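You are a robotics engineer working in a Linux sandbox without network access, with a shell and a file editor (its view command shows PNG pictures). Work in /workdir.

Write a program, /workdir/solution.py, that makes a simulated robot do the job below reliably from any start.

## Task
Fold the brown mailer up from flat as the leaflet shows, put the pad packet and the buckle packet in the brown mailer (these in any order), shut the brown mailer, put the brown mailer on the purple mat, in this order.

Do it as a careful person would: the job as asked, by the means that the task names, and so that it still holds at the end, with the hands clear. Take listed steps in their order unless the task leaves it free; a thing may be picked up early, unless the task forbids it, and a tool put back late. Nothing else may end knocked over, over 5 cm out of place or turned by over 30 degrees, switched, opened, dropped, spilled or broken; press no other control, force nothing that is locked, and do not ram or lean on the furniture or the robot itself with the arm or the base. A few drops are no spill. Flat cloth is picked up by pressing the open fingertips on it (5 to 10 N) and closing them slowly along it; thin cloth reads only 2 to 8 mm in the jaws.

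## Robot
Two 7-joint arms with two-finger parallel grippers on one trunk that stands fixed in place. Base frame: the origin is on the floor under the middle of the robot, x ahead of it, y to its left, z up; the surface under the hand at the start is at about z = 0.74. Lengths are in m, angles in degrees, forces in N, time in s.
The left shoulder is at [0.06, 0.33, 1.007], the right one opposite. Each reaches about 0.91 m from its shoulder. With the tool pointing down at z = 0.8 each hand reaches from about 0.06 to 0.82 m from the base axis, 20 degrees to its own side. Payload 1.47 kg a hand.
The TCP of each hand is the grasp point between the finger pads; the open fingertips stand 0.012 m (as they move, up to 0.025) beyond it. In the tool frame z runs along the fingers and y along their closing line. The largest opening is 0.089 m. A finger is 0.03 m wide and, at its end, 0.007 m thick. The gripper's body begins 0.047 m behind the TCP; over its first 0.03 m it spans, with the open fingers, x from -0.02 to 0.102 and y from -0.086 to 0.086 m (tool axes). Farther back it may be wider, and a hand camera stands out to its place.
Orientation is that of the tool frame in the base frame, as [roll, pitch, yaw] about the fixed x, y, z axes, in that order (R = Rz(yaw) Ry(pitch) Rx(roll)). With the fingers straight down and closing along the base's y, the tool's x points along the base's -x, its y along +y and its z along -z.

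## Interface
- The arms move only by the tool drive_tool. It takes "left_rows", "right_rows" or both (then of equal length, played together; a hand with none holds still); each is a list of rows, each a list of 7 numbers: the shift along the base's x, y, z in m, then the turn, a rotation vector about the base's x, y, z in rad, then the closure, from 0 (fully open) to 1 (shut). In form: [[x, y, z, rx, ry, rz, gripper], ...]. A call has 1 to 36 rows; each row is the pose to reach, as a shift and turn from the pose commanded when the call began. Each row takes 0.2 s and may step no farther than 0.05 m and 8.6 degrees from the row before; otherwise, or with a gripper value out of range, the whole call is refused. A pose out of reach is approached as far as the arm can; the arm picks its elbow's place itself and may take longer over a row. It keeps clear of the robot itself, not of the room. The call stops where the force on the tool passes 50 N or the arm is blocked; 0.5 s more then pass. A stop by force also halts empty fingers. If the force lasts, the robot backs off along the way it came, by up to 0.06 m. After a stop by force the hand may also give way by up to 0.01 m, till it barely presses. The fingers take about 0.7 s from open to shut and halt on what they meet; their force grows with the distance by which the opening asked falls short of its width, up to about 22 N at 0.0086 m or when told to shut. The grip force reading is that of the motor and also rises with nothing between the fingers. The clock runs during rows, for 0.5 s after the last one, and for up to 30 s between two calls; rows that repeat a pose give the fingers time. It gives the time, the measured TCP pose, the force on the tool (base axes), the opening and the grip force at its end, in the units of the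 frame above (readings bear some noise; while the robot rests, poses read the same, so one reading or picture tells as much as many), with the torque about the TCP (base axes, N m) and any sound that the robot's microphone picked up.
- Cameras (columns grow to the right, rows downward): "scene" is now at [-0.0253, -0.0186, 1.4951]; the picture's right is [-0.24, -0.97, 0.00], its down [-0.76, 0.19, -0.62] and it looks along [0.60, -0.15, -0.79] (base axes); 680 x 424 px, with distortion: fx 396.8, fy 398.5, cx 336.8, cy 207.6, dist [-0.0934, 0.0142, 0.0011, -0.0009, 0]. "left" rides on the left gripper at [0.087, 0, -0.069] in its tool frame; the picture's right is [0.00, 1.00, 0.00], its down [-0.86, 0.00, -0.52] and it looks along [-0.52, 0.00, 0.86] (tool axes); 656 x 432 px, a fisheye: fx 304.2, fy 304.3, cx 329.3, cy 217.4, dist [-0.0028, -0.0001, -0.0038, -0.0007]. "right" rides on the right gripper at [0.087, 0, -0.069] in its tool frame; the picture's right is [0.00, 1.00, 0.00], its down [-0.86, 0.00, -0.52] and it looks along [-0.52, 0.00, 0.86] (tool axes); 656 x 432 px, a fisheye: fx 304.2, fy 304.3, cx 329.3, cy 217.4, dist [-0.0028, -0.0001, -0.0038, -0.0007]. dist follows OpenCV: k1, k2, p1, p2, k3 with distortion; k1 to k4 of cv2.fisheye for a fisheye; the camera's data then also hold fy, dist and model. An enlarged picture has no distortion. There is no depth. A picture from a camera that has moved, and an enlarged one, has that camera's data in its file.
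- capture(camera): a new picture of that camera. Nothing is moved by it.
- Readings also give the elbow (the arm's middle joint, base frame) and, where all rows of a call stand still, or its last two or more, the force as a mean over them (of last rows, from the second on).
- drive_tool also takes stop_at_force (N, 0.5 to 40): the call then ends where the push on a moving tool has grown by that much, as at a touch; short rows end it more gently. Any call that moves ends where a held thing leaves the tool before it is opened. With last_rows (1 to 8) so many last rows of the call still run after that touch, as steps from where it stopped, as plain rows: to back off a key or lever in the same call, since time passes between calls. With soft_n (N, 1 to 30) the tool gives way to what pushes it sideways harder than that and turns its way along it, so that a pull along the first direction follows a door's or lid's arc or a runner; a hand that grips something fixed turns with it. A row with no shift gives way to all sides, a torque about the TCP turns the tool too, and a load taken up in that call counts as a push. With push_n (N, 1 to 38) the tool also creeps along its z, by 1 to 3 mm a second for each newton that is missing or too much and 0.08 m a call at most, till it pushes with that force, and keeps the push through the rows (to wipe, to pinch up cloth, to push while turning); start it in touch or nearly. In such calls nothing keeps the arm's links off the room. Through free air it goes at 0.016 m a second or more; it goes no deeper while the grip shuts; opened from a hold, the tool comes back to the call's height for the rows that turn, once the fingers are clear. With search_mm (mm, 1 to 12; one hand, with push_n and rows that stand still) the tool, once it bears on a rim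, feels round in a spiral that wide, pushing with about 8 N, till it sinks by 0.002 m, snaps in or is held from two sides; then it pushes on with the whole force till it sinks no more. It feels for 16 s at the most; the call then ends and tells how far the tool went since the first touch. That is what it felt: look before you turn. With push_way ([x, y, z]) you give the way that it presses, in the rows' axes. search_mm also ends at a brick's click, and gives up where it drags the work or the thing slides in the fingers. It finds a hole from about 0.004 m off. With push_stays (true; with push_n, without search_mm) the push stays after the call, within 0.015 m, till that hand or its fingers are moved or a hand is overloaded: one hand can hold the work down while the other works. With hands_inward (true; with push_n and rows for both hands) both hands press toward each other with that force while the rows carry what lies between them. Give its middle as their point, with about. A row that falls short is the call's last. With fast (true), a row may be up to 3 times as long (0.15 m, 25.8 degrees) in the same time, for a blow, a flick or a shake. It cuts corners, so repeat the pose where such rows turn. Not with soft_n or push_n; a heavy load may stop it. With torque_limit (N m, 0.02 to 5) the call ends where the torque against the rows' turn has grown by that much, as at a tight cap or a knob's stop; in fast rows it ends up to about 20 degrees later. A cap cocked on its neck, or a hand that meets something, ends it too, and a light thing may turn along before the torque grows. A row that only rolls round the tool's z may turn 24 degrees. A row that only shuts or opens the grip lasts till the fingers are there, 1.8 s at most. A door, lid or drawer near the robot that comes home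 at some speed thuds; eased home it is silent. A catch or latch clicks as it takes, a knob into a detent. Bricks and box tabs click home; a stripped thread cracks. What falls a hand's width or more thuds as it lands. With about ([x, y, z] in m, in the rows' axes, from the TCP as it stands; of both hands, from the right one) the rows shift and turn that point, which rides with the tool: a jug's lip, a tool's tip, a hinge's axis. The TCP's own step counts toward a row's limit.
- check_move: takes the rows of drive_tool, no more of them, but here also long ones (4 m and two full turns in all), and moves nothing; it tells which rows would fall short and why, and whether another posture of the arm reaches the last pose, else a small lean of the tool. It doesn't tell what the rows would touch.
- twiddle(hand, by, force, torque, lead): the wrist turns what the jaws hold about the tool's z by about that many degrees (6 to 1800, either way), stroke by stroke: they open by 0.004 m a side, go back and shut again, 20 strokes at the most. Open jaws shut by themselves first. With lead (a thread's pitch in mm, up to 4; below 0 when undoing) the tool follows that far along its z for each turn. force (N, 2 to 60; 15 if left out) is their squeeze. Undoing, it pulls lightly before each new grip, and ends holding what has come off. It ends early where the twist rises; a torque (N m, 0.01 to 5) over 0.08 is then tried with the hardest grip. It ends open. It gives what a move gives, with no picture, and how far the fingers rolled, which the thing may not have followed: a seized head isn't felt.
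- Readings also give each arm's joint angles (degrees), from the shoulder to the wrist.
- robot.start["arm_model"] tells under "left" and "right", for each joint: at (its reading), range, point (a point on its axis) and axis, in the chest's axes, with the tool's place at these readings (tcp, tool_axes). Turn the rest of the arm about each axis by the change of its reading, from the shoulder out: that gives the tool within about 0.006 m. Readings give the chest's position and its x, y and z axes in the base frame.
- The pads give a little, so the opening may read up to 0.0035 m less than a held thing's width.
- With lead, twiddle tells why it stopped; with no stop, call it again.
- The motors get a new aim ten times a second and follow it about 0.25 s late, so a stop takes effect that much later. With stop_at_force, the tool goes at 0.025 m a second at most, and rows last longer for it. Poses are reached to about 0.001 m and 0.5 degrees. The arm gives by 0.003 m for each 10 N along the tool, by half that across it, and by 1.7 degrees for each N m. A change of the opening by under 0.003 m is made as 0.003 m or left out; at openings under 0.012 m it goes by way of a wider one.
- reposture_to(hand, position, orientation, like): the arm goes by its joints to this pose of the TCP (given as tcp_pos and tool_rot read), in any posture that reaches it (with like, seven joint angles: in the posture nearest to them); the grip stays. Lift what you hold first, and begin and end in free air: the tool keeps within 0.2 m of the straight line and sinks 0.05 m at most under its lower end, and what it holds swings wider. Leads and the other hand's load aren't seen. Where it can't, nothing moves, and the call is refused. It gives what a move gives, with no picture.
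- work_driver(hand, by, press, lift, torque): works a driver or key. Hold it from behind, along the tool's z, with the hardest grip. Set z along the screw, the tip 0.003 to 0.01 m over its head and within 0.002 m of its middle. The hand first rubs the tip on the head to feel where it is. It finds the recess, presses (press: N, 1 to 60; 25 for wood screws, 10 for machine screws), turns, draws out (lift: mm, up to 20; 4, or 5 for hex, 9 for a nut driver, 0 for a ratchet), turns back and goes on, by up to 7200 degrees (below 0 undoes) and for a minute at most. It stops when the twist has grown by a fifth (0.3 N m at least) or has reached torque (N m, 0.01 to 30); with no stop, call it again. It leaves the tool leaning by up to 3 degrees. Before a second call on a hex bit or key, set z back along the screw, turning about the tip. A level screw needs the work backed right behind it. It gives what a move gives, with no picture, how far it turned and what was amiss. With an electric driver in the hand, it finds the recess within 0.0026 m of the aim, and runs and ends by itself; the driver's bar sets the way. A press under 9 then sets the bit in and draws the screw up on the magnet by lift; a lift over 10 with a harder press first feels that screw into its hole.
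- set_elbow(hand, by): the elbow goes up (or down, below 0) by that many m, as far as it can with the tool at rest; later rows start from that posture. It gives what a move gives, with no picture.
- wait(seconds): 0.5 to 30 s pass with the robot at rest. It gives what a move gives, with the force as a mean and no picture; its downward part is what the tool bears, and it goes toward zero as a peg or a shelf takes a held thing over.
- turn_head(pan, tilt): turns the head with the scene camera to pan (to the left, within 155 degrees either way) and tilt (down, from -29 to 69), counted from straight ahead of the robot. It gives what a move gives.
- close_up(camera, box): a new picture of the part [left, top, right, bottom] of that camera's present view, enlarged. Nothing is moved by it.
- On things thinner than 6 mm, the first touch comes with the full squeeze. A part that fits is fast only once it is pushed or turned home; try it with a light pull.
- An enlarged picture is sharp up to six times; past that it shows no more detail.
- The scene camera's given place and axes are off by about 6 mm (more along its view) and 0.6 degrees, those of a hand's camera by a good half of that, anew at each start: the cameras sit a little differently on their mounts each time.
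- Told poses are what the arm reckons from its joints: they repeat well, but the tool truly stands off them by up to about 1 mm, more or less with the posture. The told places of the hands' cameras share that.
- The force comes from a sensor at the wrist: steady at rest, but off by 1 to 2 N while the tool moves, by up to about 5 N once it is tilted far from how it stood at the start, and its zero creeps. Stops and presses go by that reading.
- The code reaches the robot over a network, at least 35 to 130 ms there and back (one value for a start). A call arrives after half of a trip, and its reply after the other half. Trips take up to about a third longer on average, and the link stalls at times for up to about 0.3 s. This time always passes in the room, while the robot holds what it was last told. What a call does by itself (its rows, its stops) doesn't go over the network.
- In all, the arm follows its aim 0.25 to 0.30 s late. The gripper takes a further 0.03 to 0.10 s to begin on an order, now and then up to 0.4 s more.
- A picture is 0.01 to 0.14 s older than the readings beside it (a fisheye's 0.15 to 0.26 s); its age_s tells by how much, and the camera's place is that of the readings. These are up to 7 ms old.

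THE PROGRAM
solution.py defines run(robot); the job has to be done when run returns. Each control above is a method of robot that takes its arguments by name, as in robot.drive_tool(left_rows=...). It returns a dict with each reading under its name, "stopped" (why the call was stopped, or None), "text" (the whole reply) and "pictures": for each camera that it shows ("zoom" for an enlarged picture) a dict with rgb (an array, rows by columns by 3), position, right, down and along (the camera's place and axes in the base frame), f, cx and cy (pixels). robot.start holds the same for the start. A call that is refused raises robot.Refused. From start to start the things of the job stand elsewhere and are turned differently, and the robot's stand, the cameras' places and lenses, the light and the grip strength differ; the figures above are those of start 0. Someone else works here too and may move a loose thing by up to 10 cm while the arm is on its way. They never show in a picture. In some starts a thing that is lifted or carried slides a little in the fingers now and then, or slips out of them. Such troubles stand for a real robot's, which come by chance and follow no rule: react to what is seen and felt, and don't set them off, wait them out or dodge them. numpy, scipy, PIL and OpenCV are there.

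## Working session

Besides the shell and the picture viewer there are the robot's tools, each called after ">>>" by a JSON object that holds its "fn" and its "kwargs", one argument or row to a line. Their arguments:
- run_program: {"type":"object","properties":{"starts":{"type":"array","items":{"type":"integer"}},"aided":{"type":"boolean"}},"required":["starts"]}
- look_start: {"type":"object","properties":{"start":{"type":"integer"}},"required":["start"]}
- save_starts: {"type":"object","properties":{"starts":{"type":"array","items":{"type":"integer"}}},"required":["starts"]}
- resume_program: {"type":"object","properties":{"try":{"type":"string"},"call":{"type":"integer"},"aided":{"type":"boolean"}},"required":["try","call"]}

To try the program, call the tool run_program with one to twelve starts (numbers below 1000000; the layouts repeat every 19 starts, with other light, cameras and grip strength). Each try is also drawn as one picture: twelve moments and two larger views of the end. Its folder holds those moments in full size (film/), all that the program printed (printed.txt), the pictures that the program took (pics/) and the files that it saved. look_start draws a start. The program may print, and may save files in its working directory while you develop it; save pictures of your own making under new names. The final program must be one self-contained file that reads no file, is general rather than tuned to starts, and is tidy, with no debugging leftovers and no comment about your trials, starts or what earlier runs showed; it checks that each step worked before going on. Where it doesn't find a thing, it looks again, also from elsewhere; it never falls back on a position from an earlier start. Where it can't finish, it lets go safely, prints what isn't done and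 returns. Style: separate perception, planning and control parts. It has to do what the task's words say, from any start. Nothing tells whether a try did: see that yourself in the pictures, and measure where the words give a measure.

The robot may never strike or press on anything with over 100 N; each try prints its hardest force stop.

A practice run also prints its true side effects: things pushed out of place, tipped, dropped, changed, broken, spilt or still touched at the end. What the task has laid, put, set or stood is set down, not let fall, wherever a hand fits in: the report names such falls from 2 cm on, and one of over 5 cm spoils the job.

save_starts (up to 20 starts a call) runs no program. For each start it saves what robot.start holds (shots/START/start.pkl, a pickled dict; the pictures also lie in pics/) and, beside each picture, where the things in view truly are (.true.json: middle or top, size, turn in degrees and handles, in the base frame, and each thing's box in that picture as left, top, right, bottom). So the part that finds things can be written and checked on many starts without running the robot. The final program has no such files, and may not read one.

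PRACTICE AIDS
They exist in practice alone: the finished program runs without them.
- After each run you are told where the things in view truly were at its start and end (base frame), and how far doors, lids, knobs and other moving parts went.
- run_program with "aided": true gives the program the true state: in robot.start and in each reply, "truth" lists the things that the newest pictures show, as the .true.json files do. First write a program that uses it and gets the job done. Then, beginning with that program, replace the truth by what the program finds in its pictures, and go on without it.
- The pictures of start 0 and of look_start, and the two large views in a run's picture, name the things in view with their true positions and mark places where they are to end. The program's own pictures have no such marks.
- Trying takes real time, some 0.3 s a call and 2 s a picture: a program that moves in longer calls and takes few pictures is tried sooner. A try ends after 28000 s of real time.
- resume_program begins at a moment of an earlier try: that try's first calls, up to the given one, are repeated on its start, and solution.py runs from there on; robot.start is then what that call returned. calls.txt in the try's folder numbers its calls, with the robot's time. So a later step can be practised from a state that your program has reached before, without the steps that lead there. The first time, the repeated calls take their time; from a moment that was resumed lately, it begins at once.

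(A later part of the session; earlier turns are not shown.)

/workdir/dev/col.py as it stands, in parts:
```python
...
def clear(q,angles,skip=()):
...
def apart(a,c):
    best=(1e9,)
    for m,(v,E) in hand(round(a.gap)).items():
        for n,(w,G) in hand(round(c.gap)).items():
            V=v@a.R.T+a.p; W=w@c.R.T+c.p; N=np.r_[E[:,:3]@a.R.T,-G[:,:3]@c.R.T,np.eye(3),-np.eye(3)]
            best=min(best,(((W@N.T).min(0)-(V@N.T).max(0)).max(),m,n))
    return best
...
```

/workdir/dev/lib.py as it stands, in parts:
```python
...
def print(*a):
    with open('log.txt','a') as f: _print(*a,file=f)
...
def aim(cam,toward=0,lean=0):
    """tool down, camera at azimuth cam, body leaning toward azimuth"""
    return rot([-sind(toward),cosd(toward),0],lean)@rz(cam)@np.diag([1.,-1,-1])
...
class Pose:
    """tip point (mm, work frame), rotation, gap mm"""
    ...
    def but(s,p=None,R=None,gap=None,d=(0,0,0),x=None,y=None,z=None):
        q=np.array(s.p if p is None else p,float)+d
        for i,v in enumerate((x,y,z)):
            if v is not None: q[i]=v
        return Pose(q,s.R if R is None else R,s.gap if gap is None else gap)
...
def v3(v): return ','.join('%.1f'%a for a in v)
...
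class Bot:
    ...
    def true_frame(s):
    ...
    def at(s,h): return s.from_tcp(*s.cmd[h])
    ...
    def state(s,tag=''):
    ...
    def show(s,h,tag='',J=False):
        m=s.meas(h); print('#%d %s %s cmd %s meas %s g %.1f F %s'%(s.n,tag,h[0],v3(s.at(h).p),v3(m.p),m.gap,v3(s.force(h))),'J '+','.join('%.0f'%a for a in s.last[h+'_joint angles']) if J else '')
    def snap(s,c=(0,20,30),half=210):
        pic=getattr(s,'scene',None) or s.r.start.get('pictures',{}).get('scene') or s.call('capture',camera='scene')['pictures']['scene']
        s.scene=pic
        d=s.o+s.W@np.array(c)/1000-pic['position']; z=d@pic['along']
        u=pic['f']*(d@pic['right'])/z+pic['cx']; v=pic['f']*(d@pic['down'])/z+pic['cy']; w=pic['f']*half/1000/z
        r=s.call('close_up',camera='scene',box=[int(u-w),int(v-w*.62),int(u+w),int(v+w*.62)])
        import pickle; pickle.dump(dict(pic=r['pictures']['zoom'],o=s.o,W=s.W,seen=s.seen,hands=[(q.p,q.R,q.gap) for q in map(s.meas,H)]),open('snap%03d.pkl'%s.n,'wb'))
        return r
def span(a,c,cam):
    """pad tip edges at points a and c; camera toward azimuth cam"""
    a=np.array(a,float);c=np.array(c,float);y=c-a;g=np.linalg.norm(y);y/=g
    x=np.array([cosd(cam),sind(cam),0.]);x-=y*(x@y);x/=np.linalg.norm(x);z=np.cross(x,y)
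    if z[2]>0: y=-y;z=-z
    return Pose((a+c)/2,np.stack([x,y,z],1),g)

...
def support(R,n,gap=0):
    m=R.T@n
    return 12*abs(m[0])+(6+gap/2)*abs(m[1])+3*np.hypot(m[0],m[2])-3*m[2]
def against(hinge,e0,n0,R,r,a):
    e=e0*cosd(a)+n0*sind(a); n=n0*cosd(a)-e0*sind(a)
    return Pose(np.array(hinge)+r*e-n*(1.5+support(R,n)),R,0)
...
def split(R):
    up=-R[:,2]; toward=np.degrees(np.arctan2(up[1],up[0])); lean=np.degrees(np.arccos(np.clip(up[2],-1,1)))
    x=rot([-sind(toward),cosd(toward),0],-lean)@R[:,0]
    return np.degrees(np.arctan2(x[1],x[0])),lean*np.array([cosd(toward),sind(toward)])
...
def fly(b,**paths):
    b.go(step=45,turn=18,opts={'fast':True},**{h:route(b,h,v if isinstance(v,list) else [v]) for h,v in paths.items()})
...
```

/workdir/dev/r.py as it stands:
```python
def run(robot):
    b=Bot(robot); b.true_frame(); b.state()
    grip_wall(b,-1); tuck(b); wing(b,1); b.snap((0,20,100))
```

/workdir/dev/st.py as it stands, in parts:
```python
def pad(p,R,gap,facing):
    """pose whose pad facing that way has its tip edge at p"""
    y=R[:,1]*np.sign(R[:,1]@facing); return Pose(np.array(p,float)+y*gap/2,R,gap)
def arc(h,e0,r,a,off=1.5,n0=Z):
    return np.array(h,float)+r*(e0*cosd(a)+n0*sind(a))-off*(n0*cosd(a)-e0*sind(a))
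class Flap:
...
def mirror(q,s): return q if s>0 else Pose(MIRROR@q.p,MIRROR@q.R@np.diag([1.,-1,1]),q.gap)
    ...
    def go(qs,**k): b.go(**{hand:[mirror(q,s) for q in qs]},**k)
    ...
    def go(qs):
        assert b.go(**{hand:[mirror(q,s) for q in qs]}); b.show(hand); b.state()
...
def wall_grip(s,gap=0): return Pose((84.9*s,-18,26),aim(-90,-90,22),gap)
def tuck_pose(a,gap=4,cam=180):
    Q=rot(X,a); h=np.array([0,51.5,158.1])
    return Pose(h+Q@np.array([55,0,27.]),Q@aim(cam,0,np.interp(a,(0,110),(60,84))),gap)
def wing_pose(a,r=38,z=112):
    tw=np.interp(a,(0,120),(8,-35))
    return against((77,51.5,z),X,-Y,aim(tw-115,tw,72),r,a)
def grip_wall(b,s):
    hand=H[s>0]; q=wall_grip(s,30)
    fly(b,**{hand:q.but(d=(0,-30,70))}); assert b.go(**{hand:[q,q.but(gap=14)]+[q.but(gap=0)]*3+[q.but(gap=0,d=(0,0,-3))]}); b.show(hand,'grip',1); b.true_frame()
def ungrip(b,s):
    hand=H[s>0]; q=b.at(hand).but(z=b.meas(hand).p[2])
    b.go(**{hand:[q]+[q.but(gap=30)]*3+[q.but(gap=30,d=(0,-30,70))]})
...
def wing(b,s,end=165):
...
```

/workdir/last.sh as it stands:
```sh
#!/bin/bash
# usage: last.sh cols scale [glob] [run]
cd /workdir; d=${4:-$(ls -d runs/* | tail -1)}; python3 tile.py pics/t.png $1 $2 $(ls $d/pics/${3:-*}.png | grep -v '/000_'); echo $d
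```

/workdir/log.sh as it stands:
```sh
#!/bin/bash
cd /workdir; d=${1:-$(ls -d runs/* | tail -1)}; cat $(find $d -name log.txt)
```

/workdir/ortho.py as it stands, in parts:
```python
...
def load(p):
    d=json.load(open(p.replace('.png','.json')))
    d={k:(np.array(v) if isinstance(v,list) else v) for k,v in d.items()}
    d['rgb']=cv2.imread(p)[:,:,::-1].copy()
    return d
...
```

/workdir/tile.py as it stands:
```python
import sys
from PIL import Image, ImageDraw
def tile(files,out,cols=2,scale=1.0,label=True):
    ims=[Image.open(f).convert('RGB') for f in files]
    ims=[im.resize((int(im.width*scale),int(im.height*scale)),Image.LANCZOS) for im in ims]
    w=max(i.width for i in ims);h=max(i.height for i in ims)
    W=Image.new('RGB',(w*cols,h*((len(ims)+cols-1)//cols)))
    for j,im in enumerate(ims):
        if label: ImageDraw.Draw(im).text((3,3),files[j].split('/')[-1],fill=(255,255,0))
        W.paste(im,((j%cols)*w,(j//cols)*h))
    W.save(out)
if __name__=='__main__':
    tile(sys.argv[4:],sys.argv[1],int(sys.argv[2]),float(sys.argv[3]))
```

>>> {"fn": "resume_program", "kwargs": {
  "try": "042_start10",
  "call": 179,
  "aided": true
}}

```text
start 10: the program ran to its end; ended at 357 s after 10 calls; force stops 0; side effects: spares box flap is still touched; spares box left side is still touched; spares box left inner is still touched; picture: runs/043_start10/film.png
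truly, at the start (base frame, m): brown mailer middle [0.483, 0.019, 0.741], turned -103.0 degrees; pad packet middle [0.728, 0.32, 0.748], turned -75.0 degrees; brown mailer inside top [0.486, 0.018, 0.743], turned -103.0 degrees; buckle packet middle [0.71, 0.427, 0.748], turned -177.0 degrees; purple mat top [0.57, -0.35, 0.742], turned -90.0 degrees; brown mailer right wall top middle [0.449, -0.126, 0.741], turned to -0.0 degrees (shut 90.0, open 0.0); brown mailer right outer wall middle [0.456, -0.095, 0.741], turned to -0.0 degrees (shut 90.0, open 0.0); brown mailer right inner wall middle [0.441, -0.156, 0.741], turned to -0.0 degrees (shut 90.0, open 0.0); brown mailer right front ear middle [0.382, -0.068, 0.741], turned to -0.0 degrees (shut 90.0, open 0.0); brown mailer right back ear middle [0.535, -0.104, 0.741], turned to 0.0 degrees (shut 90.0, open 0.0); brown mailer front wall middle [0.405, 0.037, 0.741], turned to 0.0 degrees (shut 90.0, open 0.0); brown mailer back wall middle [0.561, 0.0, 0.741], turned to -0.0 degrees (shut 90.0, open 0.0); brown mailer right lid wing middle [0.615, -0.113, 0.741], turned to 0.0 degrees (shut 90.0, open 0.0); lamp box middle [0.46, 0.771, 0.761], turned -3.0 degrees; brown mailer lid middle [0.637, -0.017, 0.741], turned to -0.0 degrees (shut 90.0, open 0.0); pad box middle [0.46, 0.859, 0.756], turned -2.0 degrees
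truly, at the end (base frame, m): brown mailer middle [0.483, 0.039, 0.742], turned -89.0 degrees; pad packet middle [0.728, 0.32, 0.748], turned -75.0 degrees; brown mailer inside top [0.487, 0.039, 0.744], turned -89.0 degrees; buckle packet middle [0.71, 0.427, 0.748], turned -177.0 degrees; purple mat top [0.57, -0.35, 0.742], turned -90.0 degrees; brown mailer left front ear middle [0.453, 0.124, 0.768], turned to 89.7 degrees (shut 90.0, open 0.0); brown mailer left wall top middle [0.482, 0.124, 0.798], turned to 93.7 degrees (shut 90.0, open 0.0); brown mailer left inner wall middle [0.482, 0.121, 0.77], turned to 86.8 degrees (shut 90.0, open 0.0); brown mailer left outer wall middle [0.482, 0.128, 0.77], turned to 90.2 degrees (shut 90.0, open 0.0); brown mailer right lid wing middle [0.535, -0.057, 0.85], turned to 0.4 degrees (shut 90.0, open 0.0); brown mailer left back ear middle [0.511, 0.125, 0.769], turned to 89.7 degrees (shut 90.0, open 0.0); brown mailer tuck flap middle [0.508, 0.041, 0.893], turned to 102.4 degrees (shut 90.0, open 0.0); brown mailer front wall middle [0.432, 0.039, 0.77], turned to 90.6 degrees (shut 90.0, open 0.0); brown mailer right wall top middle [0.484, -0.046, 0.8], turned to 93.9 degrees (shut 90.0, open 0.0); brown mailer lid middle [0.534, 0.041, 0.849], turned to 2.1 degrees (shut 90.0, open 0.0); brown mailer left lid wing middle [0.532, 0.139, 0.849], turned to 1.3 degrees (shut 90.0, open 0.0)
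truly, parts that move: brown mailer right wall top turns from 90 (shut) to 0 (open) degrees: -0 at the start, -0 to 94.2 on the way, 93.9 at the end; brown mailer right outer wall turns from 90 (shut) to 0 (open) degrees: -0 at the start, -0 to 90.5 on the way, 89.5 at the end; brown mailer right inner wall turns from 90 (shut) to 0 (open) degrees: -0 at the start, -0 to 103.8 on the way, 85.1 at the end; brown mailer right front ear turns from 90 (shut) to 0 (open) degrees: -0 at the start, -0 to 90.1 on the way, 89.4 at the end; brown mailer right back ear turns from 90 (shut) to 0 (open) degrees: 0 at the start, 0 to 0 on the way, 0 at the end; brown mailer front wall turns from 90 (shut) to 0 (open) degrees: 0 at the start, 0 to 91.3 on the way, 90.6 at the end; brown mailer back wall turns from 90 (shut) to 0 (open) degrees: -0 at the start, -0 to 90.5 on the way, 89.5 at the end; brown mailer right lid wing turns from 90 (shut) to 0 (open) degrees: 0 at the start, 0 to 0.4 on the way, 0.4 at the end
```

```bash
cd /workdir; ./log.sh | cut -c1-300 | grep -v ' a [0-9]'; ./last.sh 2 .7 '*zoom'
```

```text
frame 0.4770 0.0397 -90.71
#0 : F=91 B=91 LFe=90 LBe=89 RFe=89 Lo=90 Lt=94 Li=85 Ro=90 Rt=94 Ri=85 Lw=1 | box -0.3,-0.0,1.0 yaw -91 tilt 0
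#2 grip l cmd -84.9,-18.0,23.0 meas -84.6,-17.5,26.3 g 9.6 F -2.1,-3.2,12.5 J -37,20,62,143,-79,26,-88
frame 0.4796 0.0394 -90.47
#3  r cmd 125.0,51.5,225.1 meas 125.5,51.1,226.0 g 30.0 F -0.0,1.1,0.0 J -70,42,87,126,27,41,-99
#4  r cmd 55.0,51.5,185.1 meas 55.6,51.5,186.0 g 2.9 F 0.2,1.2,-0.1 J -55,45,80,125,28,29,-99
#4 : B=90 Li=87 | box 0.4,0.4,2.0 yaw -91 tilt 0
#7 40 r cmd 55.0,34.1,178.8 meas 55.0,33.9,180.4 g 3.2 F -0.2,-0.4,2.4 J -63,72,86,144,13,-4,-136
#7 : lid=2 tuck=38 | box 0.4,1.4,1.0 yaw -90 tilt 0
#8 80 r cmd 55.0,24.9,162.8 meas 55.0,24.9,163.6 g 3.2 F -1.4,0.1,1.7 J -68,100,73,142,-32,0,-158
#8 : B=89 tuck=78 | box 0.4,2.4,1.0 yaw -89 tilt 0
#9 104 r cmd 55.0,25.3,151.6 meas 54.5,25.5,151.9 g 3.2 F -2.2,0.2,0.2 J -72,118,72,134,-48,18,-176
#9 : B=90 tuck=102 | box 0.4,3.4,2.0 yaw -89 tilt 0
   #10 ['right hand out of reach, approached as far as the arm can: row 1 (row 1: joint 2, 7 at its end (1 is at the shoulder); s']
   #10 LAG right 13.066100068172913 23.87896337779991 ['time: 357.0', 'right hand out of reach, approached as far as the arm can: row 1 (row 1: joint 2, 7 at its end (1 is at the shoulder); short by 0.003 m and 4.0 degrees)', "right joints allow a turn about the tool's z of: [360.0, 0.0]"] [-71.8, 1
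File "solution.py", line 368, in run | File "solution.py", line 355, in tuck | File "solution.py", line 121, in go | RuntimeError: lag | 
runs/043_start10
```

```bash
cd /workdir/dev; sed -i 's/def tuck_pose(a,gap=4,cam=180)/def tuck_pose(a,gap=4,cam=0)/' st.py; ./mk st.py r.py
```

```text
(no output)
```

>>> {"fn": "resume_program", "kwargs": {
  "try": "042_start10",
  "call": 179,
  "aided": true
}}

```text
start 10: the program ran to its end; ended at 375 s after 16 calls; force stops 0; side effects: spares box left side is still touched; spares box left inner is still touched; picture: runs/044_start10/film.png
truly, at the start (base frame, m): brown mailer middle [0.483, 0.019, 0.741], turned -103.0 degrees; pad packet middle [0.728, 0.32, 0.748], turned -75.0 degrees; brown mailer inside top [0.486, 0.018, 0.743], turned -103.0 degrees; buckle packet middle [0.71, 0.427, 0.748], turned -177.0 degrees; purple mat top [0.57, -0.35, 0.742], turned -90.0 degrees; brown mailer right wall top middle [0.449, -0.126, 0.741], turned to -0.0 degrees (shut 90.0, open 0.0); brown mailer right outer wall middle [0.456, -0.095, 0.741], turned to -0.0 degrees (shut 90.0, open 0.0); brown mailer right inner wall middle [0.441, -0.156, 0.741], turned to -0.0 degrees (shut 90.0, open 0.0); brown mailer right front ear middle [0.382, -0.068, 0.741], turned to -0.0 degrees (shut 90.0, open 0.0); brown mailer right back ear middle [0.535, -0.104, 0.741], turned to 0.0 degrees (shut 90.0, open 0.0); brown mailer front wall middle [0.405, 0.037, 0.741], turned to 0.0 degrees (shut 90.0, open 0.0); brown mailer back wall middle [0.561, 0.0, 0.741], turned to -0.0 degrees (shut 90.0, open 0.0); brown mailer right lid wing middle [0.615, -0.113, 0.741], turned to 0.0 degrees (shut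 90.0, open 0.0); lamp box middle [0.46, 0.771, 0.761], turned -3.0 degrees; brown mailer lid middle [0.637, -0.017, 0.741], turned to -0.0 degrees (shut 90.0, open 0.0); pad box middle [0.46, 0.859, 0.756], turned -2.0 degrees
truly, at the end (base frame, m): brown mailer middle [0.479, 0.04, 0.742], turned -91.0 degrees; pad packet middle [0.728, 0.32, 0.748], turned -75.0 degrees; brown mailer inside top [0.483, 0.04, 0.743], turned -91.0 degrees; buckle packet middle [0.71, 0.427, 0.748], turned -177.0 degrees; brown mailer left front ear middle [0.451, 0.126, 0.768], turned to 89.5 degrees (shut 90.0, open 0.0); brown mailer left wall top middle [0.48, 0.125, 0.798], turned to 93.9 degrees (shut 90.0, open 0.0); brown mailer left inner wall middle [0.48, 0.122, 0.77], turned to 86.6 degrees (shut 90.0, open 0.0); brown mailer left outer wall middle [0.48, 0.129, 0.77], turned to 90.0 degrees (shut 90.0, open 0.0); brown mailer left back ear middle [0.509, 0.125, 0.769], turned to 89.5 degrees (shut 90.0, open 0.0); brown mailer front wall middle [0.428, 0.041, 0.77], turned to 90.6 degrees (shut 90.0, open 0.0); brown mailer left lid wing middle [0.532, 0.137, 0.849], turned to 1.3 degrees (shut 90.0, open 0.0); brown mailer right lid wing middle [0.531, -0.058, 0.849], turned to -1.3 degrees (shut 90.0, open 0.0); brown mailer back wall middle [0.53, 0.04, 0.77], turned to 89.6 degrees (shut 90.0, open 0.0); brown mailer lid middle [0.531, 0.04, 0.848], turned to -0.3 degrees (shut 90.0, open 0.0); brown mailer right wall top middle [0.478, -0.045, 0.798], turned to 94.0 degrees (shut 90.0, open 0.0); brown mailer tuck flap middle [0.508, 0.04, 0.906], turned to 72.6 degrees (shut 90.0, open 0.0)
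truly, parts that move: brown mailer right wall top turns from 90 (shut) to 0 (open) degrees: -0 at the start, -0 to 94.2 on the way, 94 at the end; brown mailer right outer wall turns from 90 (shut) to 0 (open) degrees: -0 at the start, -0 to 89.5 on the way, 89.5 at the end; brown mailer right inner wall turns from 90 (shut) to 0 (open) degrees: -0 at the start, -0 to 85.2 on the way, 85.2 at the end; brown mailer right front ear turns from 90 (shut) to 0 (open) degrees: -0 at the start, -0 to -0 on the way, -0 at the end; brown mailer right back ear turns from 90 (shut) to 0 (open) degrees: 0 at the start, 0 to 0 on the way, 0 at the end; brown mailer front wall turns from 90 (shut) to 0 (open) degrees: 0 at the start, 0 to 90.9 on the way, 90.6 at the end; brown mailer back wall turns from 90 (shut) to 0 (open) degrees: -0 at the start, -0 to 90.4 on the way, 89.6 at the end; brown mailer right lid wing turns from 90 (shut) to 0 (open) degrees: 0 at the start, -8.3 to 0.4 on the way, -1.3 at the end
```

```bash
cd /workdir; ./log.sh | cut -c1-400 | grep -v ' a [0-9]'; ./last.sh 2 .7 '*zoom'
```

```text
frame 0.4771 0.0396 -90.68
#0 : F=91 B=90 lid=1 Lo=90 Lt=94 Li=85 Ro=90 Rt=94 Ri=85 Lw=1 | box -0.4,-0.1,1.0 yaw -91 tilt 0
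#2 grip l cmd -84.9,-18.0,23.0 meas -86.0,-17.5,26.3 g 9.6 F -1.4,-2.2,9.1 J -37,20,62,143,-78,26,-88
frame 0.4774 0.0406 -90.47
#4  r cmd 125.0,51.5,225.1 meas 125.7,51.7,226.4 g 30.0 F 0.5,1.1,-0.3 J -112,-18,110,121,80,83,53
#5  r cmd 55.0,51.5,185.1 meas 55.8,51.0,185.6 g 2.9 F -0.0,1.2,0.0 J -110,-25,117,120,89,78,52
#5 : lid=-0 Li=87 | box 0.6,0.6,2.0 yaw -90 tilt 0
#8 40 r cmd 55.0,34.1,178.8 meas 55.0,34.5,179.8 g 3.2 F -0.4,0.1,2.8 J -104,-18,116,137,111,73,-2
#8 : B=90 lid=2 tuck=38 LFe=90 | box 0.6,2.6,1.0 yaw -90 tilt 0
#9 80 r cmd 55.0,24.9,162.8 meas 55.0,25.0,163.7 g 3.2 F -0.7,0.4,2.7 J -115,-33,123,139,124,100,-48
#9 : tuck=77 | box 0.6,3.6,1.0 yaw -89 tilt 0
#10 104 r cmd 55.0,25.3,151.6 meas 54.9,26.0,152.2 g 3.2 F -1.2,0.5,0.1 J -120,-44,126,133,126,114,-72
#10 : tuck=101 | box -0.4,4.6,2.0 yaw -89 tilt 0
#11 128 r cmd 55.0,30.2,141.5 meas 54.7,30.6,142.2 g 3.2 F -1.9,-0.1,0.1 J -123,-50,127,130,128,121,-95
#11 : tuck=126 Rw=-8 | box 0.6,3.6,2.0 yaw -89 tilt 0
#14 rel: lid=-0 tuck=73 Rw=-1 | box 0.6,1.6,2.0 yaw -91 tilt 0
   #16 ["right hand out of reach, approached as far as the arm can: row 1 (row 1: the arm would meet the robot's body; short by 0"]
   #16 LAG right 67.19439575258666 14.42328226103956 ['time: 375.1', "right hand out of reach, approached as far as the arm can: row 1 (row 1: the arm would meet the robot's body; short by 0.002 m and 15.0 degrees)", "right joints allow a turn about the tool's z of: [360.0, 0.0]"] [-119.3, -94.6, 88.9, 126.5, 145.4, 157.7, -175.5]
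File "solution.py", line 368, in run | File "solution.py", line 362, in wing | File "solution.py", line 194, in fly | File "solution.py", line 121, in go | RuntimeError: lag | 
runs/044_start10
```

```bash
cd /workdir/dev; python3 - <<'EOF'
s=open('st.py').read()
s=s.replace("""    tw=np.interp(a,(0,120),(8,-35))
    return against((77,51.5,z),X,-Y,aim(tw-115,tw,72),r,a)""","""    tw=np.interp(a,(0,140),(15,-42))
    return against((77,51.5,z),X,-Y,aim(tw+175,tw,68),r,a)""")
s+='''def crest_pose(s): return Pose((86*s,-15,60),aim(-90-20*s,90-100*s,40),0)
def chain(lam,tau,u,r):
    h=np.array([0,51.5,58.3]); c=arc(h,Z,99.8,lam,0,-Y)
    return arc(h,Z,u,lam,1.5,-Y),arc(c,Z,r,lam+tau,1.5,-Y)
def shut_pose(lam,tau,u=55,r=34,x=-15):
    a,c=chain(lam,tau,u,r); return span(a+X*x,c+X*x,0)
SHUT=[(20,72,84,44),(28,74,76,42),(35,78,68,40),(40,88,62,38),(44,98,58,36),(48,108,56,35),(52,114,55,34),(56,116,55,33),(60,114,55,31),(64,110,55,28),(67,106,55,25)]
'''
open('st.py','w').write(s)
EOF
cat > e5.py <<'EOF'
exec(open('/workdir/dev/col.py').read())
T=dict(F=90,B=90,RFe=90,RBe=90,LFe=90,LBe=90,Ro=90,Rt=90,Ri=90,Lo=90,Lt=90,Li=90)
L=wall_grip(-1,9)
for a in (-15,0,40,80,100,120,140,165): print(a,v3(wing_pose(a).p),'%.0f %s %s'%clear(wing_pose(a),dict(T,tuck=73,Rw=max(a,0)),skip=('Rw',)),'%.0f %s %s'%clear(wing_pose(a),dict(T,tuck=73,Rw=max(a,0))),'| %.0f %s %s'%apart(L,wing_pose(a)))
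Rr=crest_pose(1); Rr=Rr.but(d=(0,0,support(Rr.R,-Z)))
for k in SHUT:
    q=shut_pose(*k); A=dict(T,lid=k[0],tuck=k[1],Rw=90,Lw=90)
    print(k,v3(q.p),'g %.0f lean'%q.gap,v3(split(q.R)[1]),'%.0f %s %s'%clear(q,A),'| %.0f %s %s'%apart(Rr,q),'| %.0f %s %s'%clear(Rr,A,skip=('Ro','Rt','Ri','RFe','RBe')),'tip',v3(chain(k[0],k[1],0,52)[1]))
EOF
python3 e5.py
```

```text
-15 111.4,69.8,112.0 16 Rw link-1 9 Rw fing-1 | 137 shell fing1
0 115.0,59.0,112.0 14 Rw link-1 -1 Rw fing-1 | 141 shell fing1
40 111.5,33.5,112.0 19 Rw link-1 0 Rw fing-1 | 139 shell fing-1
80 91.6,15.5,112.0 19 lid fing1 -1 Rw fing-1 | 118 link-1 fing-1
100 77.8,12.8,112.0 18 lid fing1 -1 Rw fing-1 | 103 link-1 fing-1
120 63.8,15.2,112.0 17 lid fing1 -1 Rw fing-1 | 89 shell fing-1
140 52.4,21.8,112.0 12 lid fing1 -0 Rw fing1 | 88 shell fing-1
165 42.7,32.8,112.0 5 lid fing1 -0 Rw fing1 | 84 link-1 shell
(20, 72, 84, 44) -15.0,-1.2,144.9 g 53 lean 0.0,15.7 0 tuck fing1 | 64 shell cam | 9 Rw fing1 tip 0.0,-34.7,151.8
(28, 74, 76, 42) -15.0,-9.8,132.6 g 55 lean 0.0,13.6 0 lid fing-1 | 51 shell cam | 6 Rw fing1 tip 0.0,-46.5,137.1
(35, 78, 68, 40) -15.0,-14.7,120.3 g 58 lean 0.0,10.9 -0 tuck fing1 | 39 shell cam | 2 Rw fing1 tip 0.0,-54.2,121.1
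(40, 88, 62, 38) -15.0,-15.4,109.6 g 57 lean 0.0,5.9 1 tuck fing1 | 29 shell cam | 0 Rw fing1 tip 0.0,-54.6,103.9
(44, 98, 58, 36) -15.0,-14.4,101.9 g 53 lean 0.0,1.7 0 tuck fing1 | 22 shell cam | -1 Rw fing1 tip 0.0,-51.0,90.0
(48, 108, 56, 35) -15.0,-13.7,95.3 g 49 lean 0.0,-3.7 -0 tuck fing1 | 14 shell cam | -0 Rw fing1 tip 0.0,-45.2,78.2
(52, 114, 55, 34) -15.0,-13.9,90.2 g 46 lean 0.0,-7.7 -0 lid fing-1 | 8 shell cam | 0 Rw fing1 tip 0.0,-41.2,69.7
(56, 116, 55, 33) -15.0,-15.3,86.0 g 45 lean 0.0,-11.1 -0 lid fing-1 | 2 shell cam | -0 Rw fing1 tip 0.0,-40.0,62.8
(60, 114, 55, 31) -15.0,-17.5,82.3 g 45 lean 0.0,-12.2 -0 lid fing-1 | -1 shell cam | -0 Rw fing1 tip 0.0,-41.9,56.6
(64, 110, 55, 28) -15.0,-19.9,79.1 g 46 lean 0.0,-11.7 -0 lid fing-1 | -1 shell cam | 0 Rw fing1 tip 0.0,-45.1,50.5
(67, 106, 55, 25) -15.0,-21.7,76.9 g 47 lean 0.0,-10.4 -0 lid fing-1 | -1 shell cam | -1 Rw fing1 tip 0.0,-48.2,45.9
```

```bash
cd /workdir/dev; python3 - <<'EOF'
s=open('st.py').read()
s=s.replace("def crest_pose(s): return Pose((86*s,-15,60),aim(-90-20*s,90-100*s,40),0)","def crest_pose(s): return mirror(pad((86.5,0,60),aim(-90,0,35),20,X),s)")
s=s.replace("r=34,x=-15)","r=34,x=-40)")
s+='''def shut(b):
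    q=crest_pose(1); b.go(right=[q.but(d=(30,-10,50)),q.but(d=(5,0,12)),q.but(d=(0,0,3)),q,q.but(d=(0,0,-3)),q.but(d=(0,-1,-6))]); b.show('right','hold',1); b.true_frame()
    P=[shut_pose(*k) for k in SHUT]
    E=[shut_pose(*k) for k in ((-6,66,96,44),(0,72,94,44),(7,72,92,44),(14,72,88,44))]
    fly(b,left=[b.at('left').but(x=-170,z=200),E[0].but(x=-130,z=230),E[0].but(z=230)]); b.show('left',J=1)
    for Q in (E,P[:3],P[3:6],P[6:8],P[8:]):
        assert b.go(left=Q,step=10); b.show('left',J=1); b.state(); b.snap((0,0,70),160)
'''
open('st.py','w').write(s)
EOF
cat > r.py <<'EOF'
def run(robot):
    b=Bot(robot); b.true_frame(); b.state()
    wing(b,1); b.snap((0,20,100))
    fly(b,right=wall_grip(1,30).but(d=(70,-50,70))); grip_wall(b,1); ungrip(b,-1); b.go(left=b.at('left').but(x=-170)); wing(b,-1); b.snap((0,20,100)); ungrip(b,1); b.true_frame(); shut(b)
EOF
./mk st.py r.py
```

```text
(no output)
```

>>> {"fn": "resume_program", "kwargs": {
  "try": "044_start10",
  "call": 193,
  "aided": true
}}

```text
start 10: the program ran to its end; ended at 391 s after 10 calls; force stops 0; side effects: spares box left side is still touched; spares box left inner is still touched; picture: runs/045_start10/film.png
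truly, at the start (base frame, m): brown mailer middle [0.483, 0.019, 0.741], turned -103.0 degrees; pad packet middle [0.728, 0.32, 0.748], turned -75.0 degrees; brown mailer inside top [0.486, 0.018, 0.743], turned -103.0 degrees; buckle packet middle [0.71, 0.427, 0.748], turned -177.0 degrees; purple mat top [0.57, -0.35, 0.742], turned -90.0 degrees; brown mailer right wall top middle [0.449, -0.126, 0.741], turned to -0.0 degrees (shut 90.0, open 0.0); brown mailer right outer wall middle [0.456, -0.095, 0.741], turned to -0.0 degrees (shut 90.0, open 0.0); brown mailer right inner wall middle [0.441, -0.156, 0.741], turned to -0.0 degrees (shut 90.0, open 0.0); brown mailer right front ear middle [0.382, -0.068, 0.741], turned to -0.0 degrees (shut 90.0, open 0.0); brown mailer right back ear middle [0.535, -0.104, 0.741], turned to 0.0 degrees (shut 90.0, open 0.0); brown mailer front wall middle [0.405, 0.037, 0.741], turned to 0.0 degrees (shut 90.0, open 0.0); brown mailer back wall middle [0.561, 0.0, 0.741], turned to -0.0 degrees (shut 90.0, open 0.0); brown mailer right lid wing middle [0.615, -0.113, 0.741], turned to 0.0 degrees (shut 90.0, open 0.0); lamp box middle [0.46, 0.771, 0.761], turned -3.0 degrees; brown mailer lid middle [0.637, -0.017, 0.741], turned to -0.0 degrees (shut 90.0, open 0.0); pad box middle [0.46, 0.859, 0.756], turned -2.0 degrees
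truly, at the end (base frame, m): brown mailer middle [0.479, 0.04, 0.742], turned -91.0 degrees; pad packet middle [0.728, 0.32, 0.748], turned -75.0 degrees; brown mailer inside top [0.483, 0.04, 0.743], turned -91.0 degrees; buckle packet middle [0.71, 0.427, 0.748], turned -177.0 degrees; brown mailer left front ear middle [0.451, 0.125, 0.768], turned to 89.5 degrees (shut 90.0, open 0.0); brown mailer left wall top middle [0.48, 0.125, 0.798], turned to 94.1 degrees (shut 90.0, open 0.0); brown mailer left inner wall middle [0.48, 0.122, 0.77], turned to 86.5 degrees (shut 90.0, open 0.0); brown mailer left outer wall middle [0.48, 0.128, 0.77], turned to 90.0 degrees (shut 90.0, open 0.0); brown mailer front wall middle [0.428, 0.04, 0.77], turned to 90.5 degrees (shut 90.0, open 0.0); brown mailer left lid wing middle [0.534, 0.137, 0.849], turned to 1.2 degrees (shut 90.0, open 0.0); brown mailer back wall middle [0.531, 0.039, 0.77], turned to 89.4 degrees (shut 90.0, open 0.0); brown mailer right wall top middle [0.478, -0.045, 0.798], turned to 93.9 degrees (shut 90.0, open 0.0); brown mailer right lid wing middle [0.511, -0.038, 0.85], turned to 89.1 degrees (shut 90.0, open 0.0); brown mailer right front ear middle [0.449, -0.045, 0.768], turned to 89.4 degrees (shut 90.0, open 0.0); brown mailer lid middle [0.533, 0.039, 0.848], turned to -1.3 degrees (shut 90.0, open 0.0); brown mailer right outer wall middle [0.478, -0.049, 0.77], turned to 89.5 degrees (shut 90.0, open 0.0)
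truly, parts that move: brown mailer right wall top turns from 90 (shut) to 0 (open) degrees: -0 at the start, -0 to 94.2 on the way, 93.9 at the end; brown mailer right outer wall turns from 90 (shut) to 0 (open) degrees: -0 at the start, -0 to 89.5 on the way, 89.5 at the end; brown mailer right inner wall turns from 90 (shut) to 0 (open) degrees: -0 at the start, -0 to 85.4 on the way, 85.4 at the end; brown mailer right front ear turns from 90 (shut) to 0 (open) degrees: -0 at the start, -0 to 89.4 on the way, 89.4 at the end; brown mailer right back ear turns from 90 (shut) to 0 (open) degrees: 0 at the start, 0 to 0 on the way, 0 at the end; brown mailer front wall turns from 90 (shut) to 0 (open) degrees: 0 at the start, 0 to 90.9 on the way, 90.5 at the end; brown mailer back wall turns from 90 (shut) to 0 (open) degrees: -0 at the start, -0 to 90.9 on the way, 89.4 at the end; brown mailer right lid wing turns from 90 (shut) to 0 (open) degrees: 0 at the start, -8.3 to 153.4 on the way, 89.1 at the end
```

```bash
cd /workdir; ./log.sh | cut -c1-400 | grep -v ' a [0-9]'; ./last.sh 3 .6 '*zoom'
```

```text
frame 0.4788 0.0404 -90.68
#0 : F=91 B=90 tuck=73 Lo=90 Lt=94 Li=87 Ro=90 Rt=94 Lw=1 Rw=-1 | box 0.4,0.2,2.0 yaw -91 tilt 0
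#2  r cmd 112.6,27.7,112.0 meas 113.2,28.4,112.2 g 0.0 F 1.5,2.5,-0.5 J -113,-44,111,131,106,101,-138
#2 : B=91 lid=5 Ri=85 Rw=30 | box 0.4,-0.8,3.0 yaw -91 tilt 1
#3  r cmd 84.8,11.5,112.0 meas 85.2,11.9,111.7 g 0.0 F 1.9,2.0,0.0 J -90,-33,104,146,125,79,-136
#3 : lid=4 Rw=85 | box 0.4,-0.8,3.0 yaw -91 tilt 1
#4  r cmd 42.7,32.8,112.0 meas 42.3,33.4,112.6 g 0.0 F 0.5,0.1,-0.2 J -73,-34,107,144,155,54,-132
#4 : B=90 lid=-4 Rw=153 | box -0.6,1.2,2.0 yaw -90 tilt 1
#8  r cmd 157.7,3.6,132.0 meas 157.5,4.3,132.6 g 0.0 F -0.3,1.2,0.3 J -102,-35,98,144,106,95,-139
#8 : lid=-1 LFe=90 Rw=89 | box 0.4,0.2,2.0 yaw -91 tilt 0
   #10 ["right hand out of reach, approached as far as the arm can: row 7 (row 7: the arm would meet the robot's body; short by 0"]
   #10 LAG right 25.41425369201493 36.14730797914432 ['time: 391.2', "right hand out of reach, approached as far as the arm can: row 7 (row 7: the arm would meet the robot's body; short by 0.013 m and 19.0 degrees)", "right joints allow a turn about the tool's z of: [0.0, 0.0]"] [-67.9, -115.7, 69.8, 151.0, 112.4, 115.4, -173.6]
File "solution.py", line 383, in run | File "solution.py", line 194, in fly | File "solution.py", line 121, in go | RuntimeError: lag | 
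runs/045_start10
```

```bash
cd /workdir; cat geo.py | head -30; python3 - <<'EOF'
import pickle,numpy as np
for s in (10,):
    d=pickle.load(open(f'shots/{s}/start.pkl','rb'))
    for h in ('left','right'): print(h,d['arm_model'][h])
    print([k for k in d])
for s in range(19):
    d=pickle.load(open(f'shots/{s}/start.pkl','rb'))
    print(s,np.round(d['left_joint angles']).astype(int),np.round(d['right_joint angles']).astype(int),d['chest position'],np.round(d['left_tcp_pos'],2),np.round(d['right_tcp_pos'],2))
EOF
```

```text
import json,pickle,numpy as np,collections
acc=collections.defaultdict(list)
for i in range(19):
    T={}
    for c in ['scene','left','right']:
        for t in json.load(open(f'shots/{i}/pics/000_{c}.true.json'))['things']:
            T[t['name']]=t
    c=np.array(T['brown mailer']['centre'][:2]);y=np.radians(T['brown mailer']['yaw'])
    # refine yaw
    num=den=0
    for n,t in T.items():
        if 'pivot' in t and n.startswith('brown'):
            d=np.array(t['centre'][:2])-c
            a=np.arctan2(d[1],d[0])-y
            if 'ear' in n or 'wing' in n: continue
            a=(a+np.pi/4)%(np.pi/2)-np.pi/4
            num+=a*(d@d);den+=d@d
    y+=num/den
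    R=np.array([[np.cos(y),np.sin(y)],[-np.sin(y),np.cos(y)]])
    for n,t in T.items():
        if 'pivot' in t and n.startswith('brown'):
            acc[n].append(np.r_[R@(np.array(t['pivot'][:2])-c),t['pivot'][2]-.74,R@(np.array(t['centre'][:2])-c),R@np.array(t['axis'][:2])/1000])
np.set_printoptions(precision=1,suppress=True)
for n in sorted(acc): print(f'{n:32s}',len(acc[n]),np.mean(acc[n],0)*1000)
left {'at': [-23.94, -15.49, -24.51, 127.98, -6.9, 66.32, 135.22], 'range': [[-175.0, 175.0], [-116.0, 118.0], [-175.0, 175.0], [-3.0, 181.0], [-175.0, 175.0], [-95.0, 178.0], [-175.0, 175.0]], 'point': [[0.06, 0.33, 0.0], [0.06, 0.33, 0.0], [-0.0115, 0.2983, 0.2824], [0.0217, 0.3368, 0.2951], [0.2594, 0.5865, 0.2281], [0.2594, 0.5865, 0.2281], [0.3133, 0.6401, 0.1311]], 'axis': [[0.0, 0.0, -1.0], [-0.4058, 0.914, 0.0], [0.244, 0.1083, -0.9637], [-0.7346, 0.6694, -0.1108], [-0.6492, -0.646, 0.4015], [-0.7056, 0.7087, -0.0007], [-0.0006, 0.0004, 1.0]], 'slides': [False, False, False, False, False, False, False], 'tcp': [0.3134, 0.64, -0.0187], 'tool_axes': [[-1.0, -0.0017, -0.0006], [-0.0017, 1.0, -0.0004], [0.0006, -0.0004, -1.0]]}
right {'at': [36.16, -6.17, -7.29, 120.58, -0.89, 65.61, -150.77], 'range': [[-175.0, 175.0], [-116.0, 118.0], [-175.0, 175.0], [-3.0, 181.0], [-175.0, 175.0], [-95.0, 178.0], [-175.0, 175.0]], 'point': [[0.06, -0.33, 0.0], [0.06, -0.33, 0.0], [0.0346, -0.3486, 0.2913], [0.0803, -0.3234, 0.2969], [0.3808, -0.1563, 0.2257], [0.3808, -0.1563, 0.2257], [0.447, -0.1192, 0.1286]], 'axis': [[0.0, 0.0, 1.0], [-0.59, 0.8074, 0.0], [-0.0868, -0.0634, 0.9942], [-0.4834, 0.8753, 0.0136], [0.7941, 0.4451, -0.4139], [-0.4891, 0.8722, -0.0005], [-0.0007, -0.0009, -1.0]], 'slides': [False, False, False, False, False, False, False], 'tcp': [0.4469, -0.1194, -0.0212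], 'tool_axes': [[-1.0, -0.0008, 0.0007], [-0.0008, 1.0, -0.0009], [-0.0007, -0.0009, -1.0]]}
['stopped', 'text', 'time', 'left_tcp_pos', 'left_tool_rot', 'left_ft_force', 'left_torque', 'left_finger_gap', 'left_grip_force', 'left_joint angles', 'left_elbow', 'right_tcp_pos', 'right_tool_rot', 'right_ft_force', 'right_torque', 'right_finger_gap', 'right_grip_force', 'right_joint angles', 'right_elbow', 'chest position', 'chest axes', 'head pan, tilt', 'pictures', 'arm_model']
0 [  41   -7  -12  114   -2   73 -150] [  94  -42  -56  115  -33   91 -135] [0.0002, -0.0, 1.007] [0.45 0.12 1.03] [ 0.44 -0.23  1.07]
1 [-16   9 -19 104   3  68 143] [ 115  -38  -89  103  -39   80 -146] [-0.0001, 0.0, 1.0069] [0.49 0.62 0.98] [ 0.56 -0.28  0.99]
2 [-33 -15 -18 126  -5  69 132] [  27   -2    5  111    0   71 -148] [-0.0001, 0.0, 1.0071] [0.3  0.65 1.01] [ 0.46 -0.08  1.02]
3 [  56  -10  -26  114   -5   75 -149] [  83  -23  -50  119  -18   77 -140] [-0.0001, -0.0002, 1.0071] [0.44 0.13 1.04] [ 0.43 -0.17  1.04]
4 [  43  -16   -6  116   -2   80 -142] [ -53   40   86   96  -41   83 -143] [-0.0, 0.0, 1.0071] [0.38 0.1  1.07] [ 0.59 -0.24  1.  ]
5 [  39  -16  -14  121   -4   74 -154] [  81  -28  -50  126  -22   75 -139] [-0.0, 0.0002, 1.0071] [0.43 0.17 1.04] [ 0.42 -0.19  1.01]
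6 [  61  -28  -33  119  -15   84 -148] [  45   -8  -16  119   -2   69 -150] [-0.0002, 0.0, 1.0068] [0.41 0.22 1.08] [ 0.45 -0.13  1.  ]
7 [-30   7 -12  98   2  75 138] [  83  -21  -52  125  -18   69 -141] [0.0001, 0.0, 1.007] [0.45 0.67 1.03] [ 0.43 -0.16  0.99]
8 [  27    1    7  112    0   67 -146] [  83  -34  -71  122  -34   74 -154] [0.0002, -0.0001, 1.0072] [0.46 0.06 0.99] [ 0.49 -0.34  0.98]
9 [  67  -20  -38  119  -12   77 -146] [  76  -34  -45  124  -23   82 -140] [0.0001, 0.0002, 1.007] [0.43 0.17 1.05] [ 0.41 -0.22  1.05]
10 [-24 -16 -24 128  -7  66 135] [  36   -6   -7  121   -1   66 -151] [-0.0001, 0.0001, 1.007] [0.31 0.64 0.99] [ 0.45 -0.12  0.99]
11 [  39  -17  -14  118   -4   78 -154] [  61  -23  -22  120   -9   82 -138] [0.0001, -0.0001, 1.007] [0.43 0.18 1.06] [ 0.37 -0.13  1.08]
12 [  78  -33  -55  129  -28   74 -144] [  46  -15   -8  117   -2   78 -141] [0.0, -0.0001, 1.0071] [0.44 0.25 0.99] [ 0.38 -0.09  1.06]
13 [-36   8  -4 105   1  66 140] [  12   -2    3  116    0   66 -164] [0.0, -0.0, 1.0069] [0.46 0.66 0.98] [ 0.5  -0.21  0.99]
14 [  65  -16  -35  114   -9   80 -147] [  88  -26  -64  118  -24   75 -147] [-0.0, 0.0, 1.0071] [0.44 0.16 1.07] [ 0.48 -0.24  1.01]
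15 [-29   8 -14  98   2  75 137] [ -62   30   94  112  -32   74 -138] [0.0001, -0.0, 1.0069] [0.45 0.67 1.03] [ 0.51 -0.18  0.98]
16 [  60  -34  -34  122  -18   87 -147] [  56  -10  -26  113   -4   76 -149] [-0.0001, -0.0, 1.0069] [0.39 0.25 1.08] [ 0.44 -0.13  1.05]
17 [  34  -19  -19  127   -6   71 -162] [  82  -19  -49  118  -14   75 -142] [0.0001, 0.0002, 1.0072] [0.43 0.25 1.02] [ 0.44 -0.15  1.03]
18 [  40  -14  -14  120   -4   73 -153] [  81  -31  -46  118  -22   85 -139] [0.0001, -0.0, 1.0068] [0.43 0.16 1.03] [ 0.42 -0.2   1.07]
```

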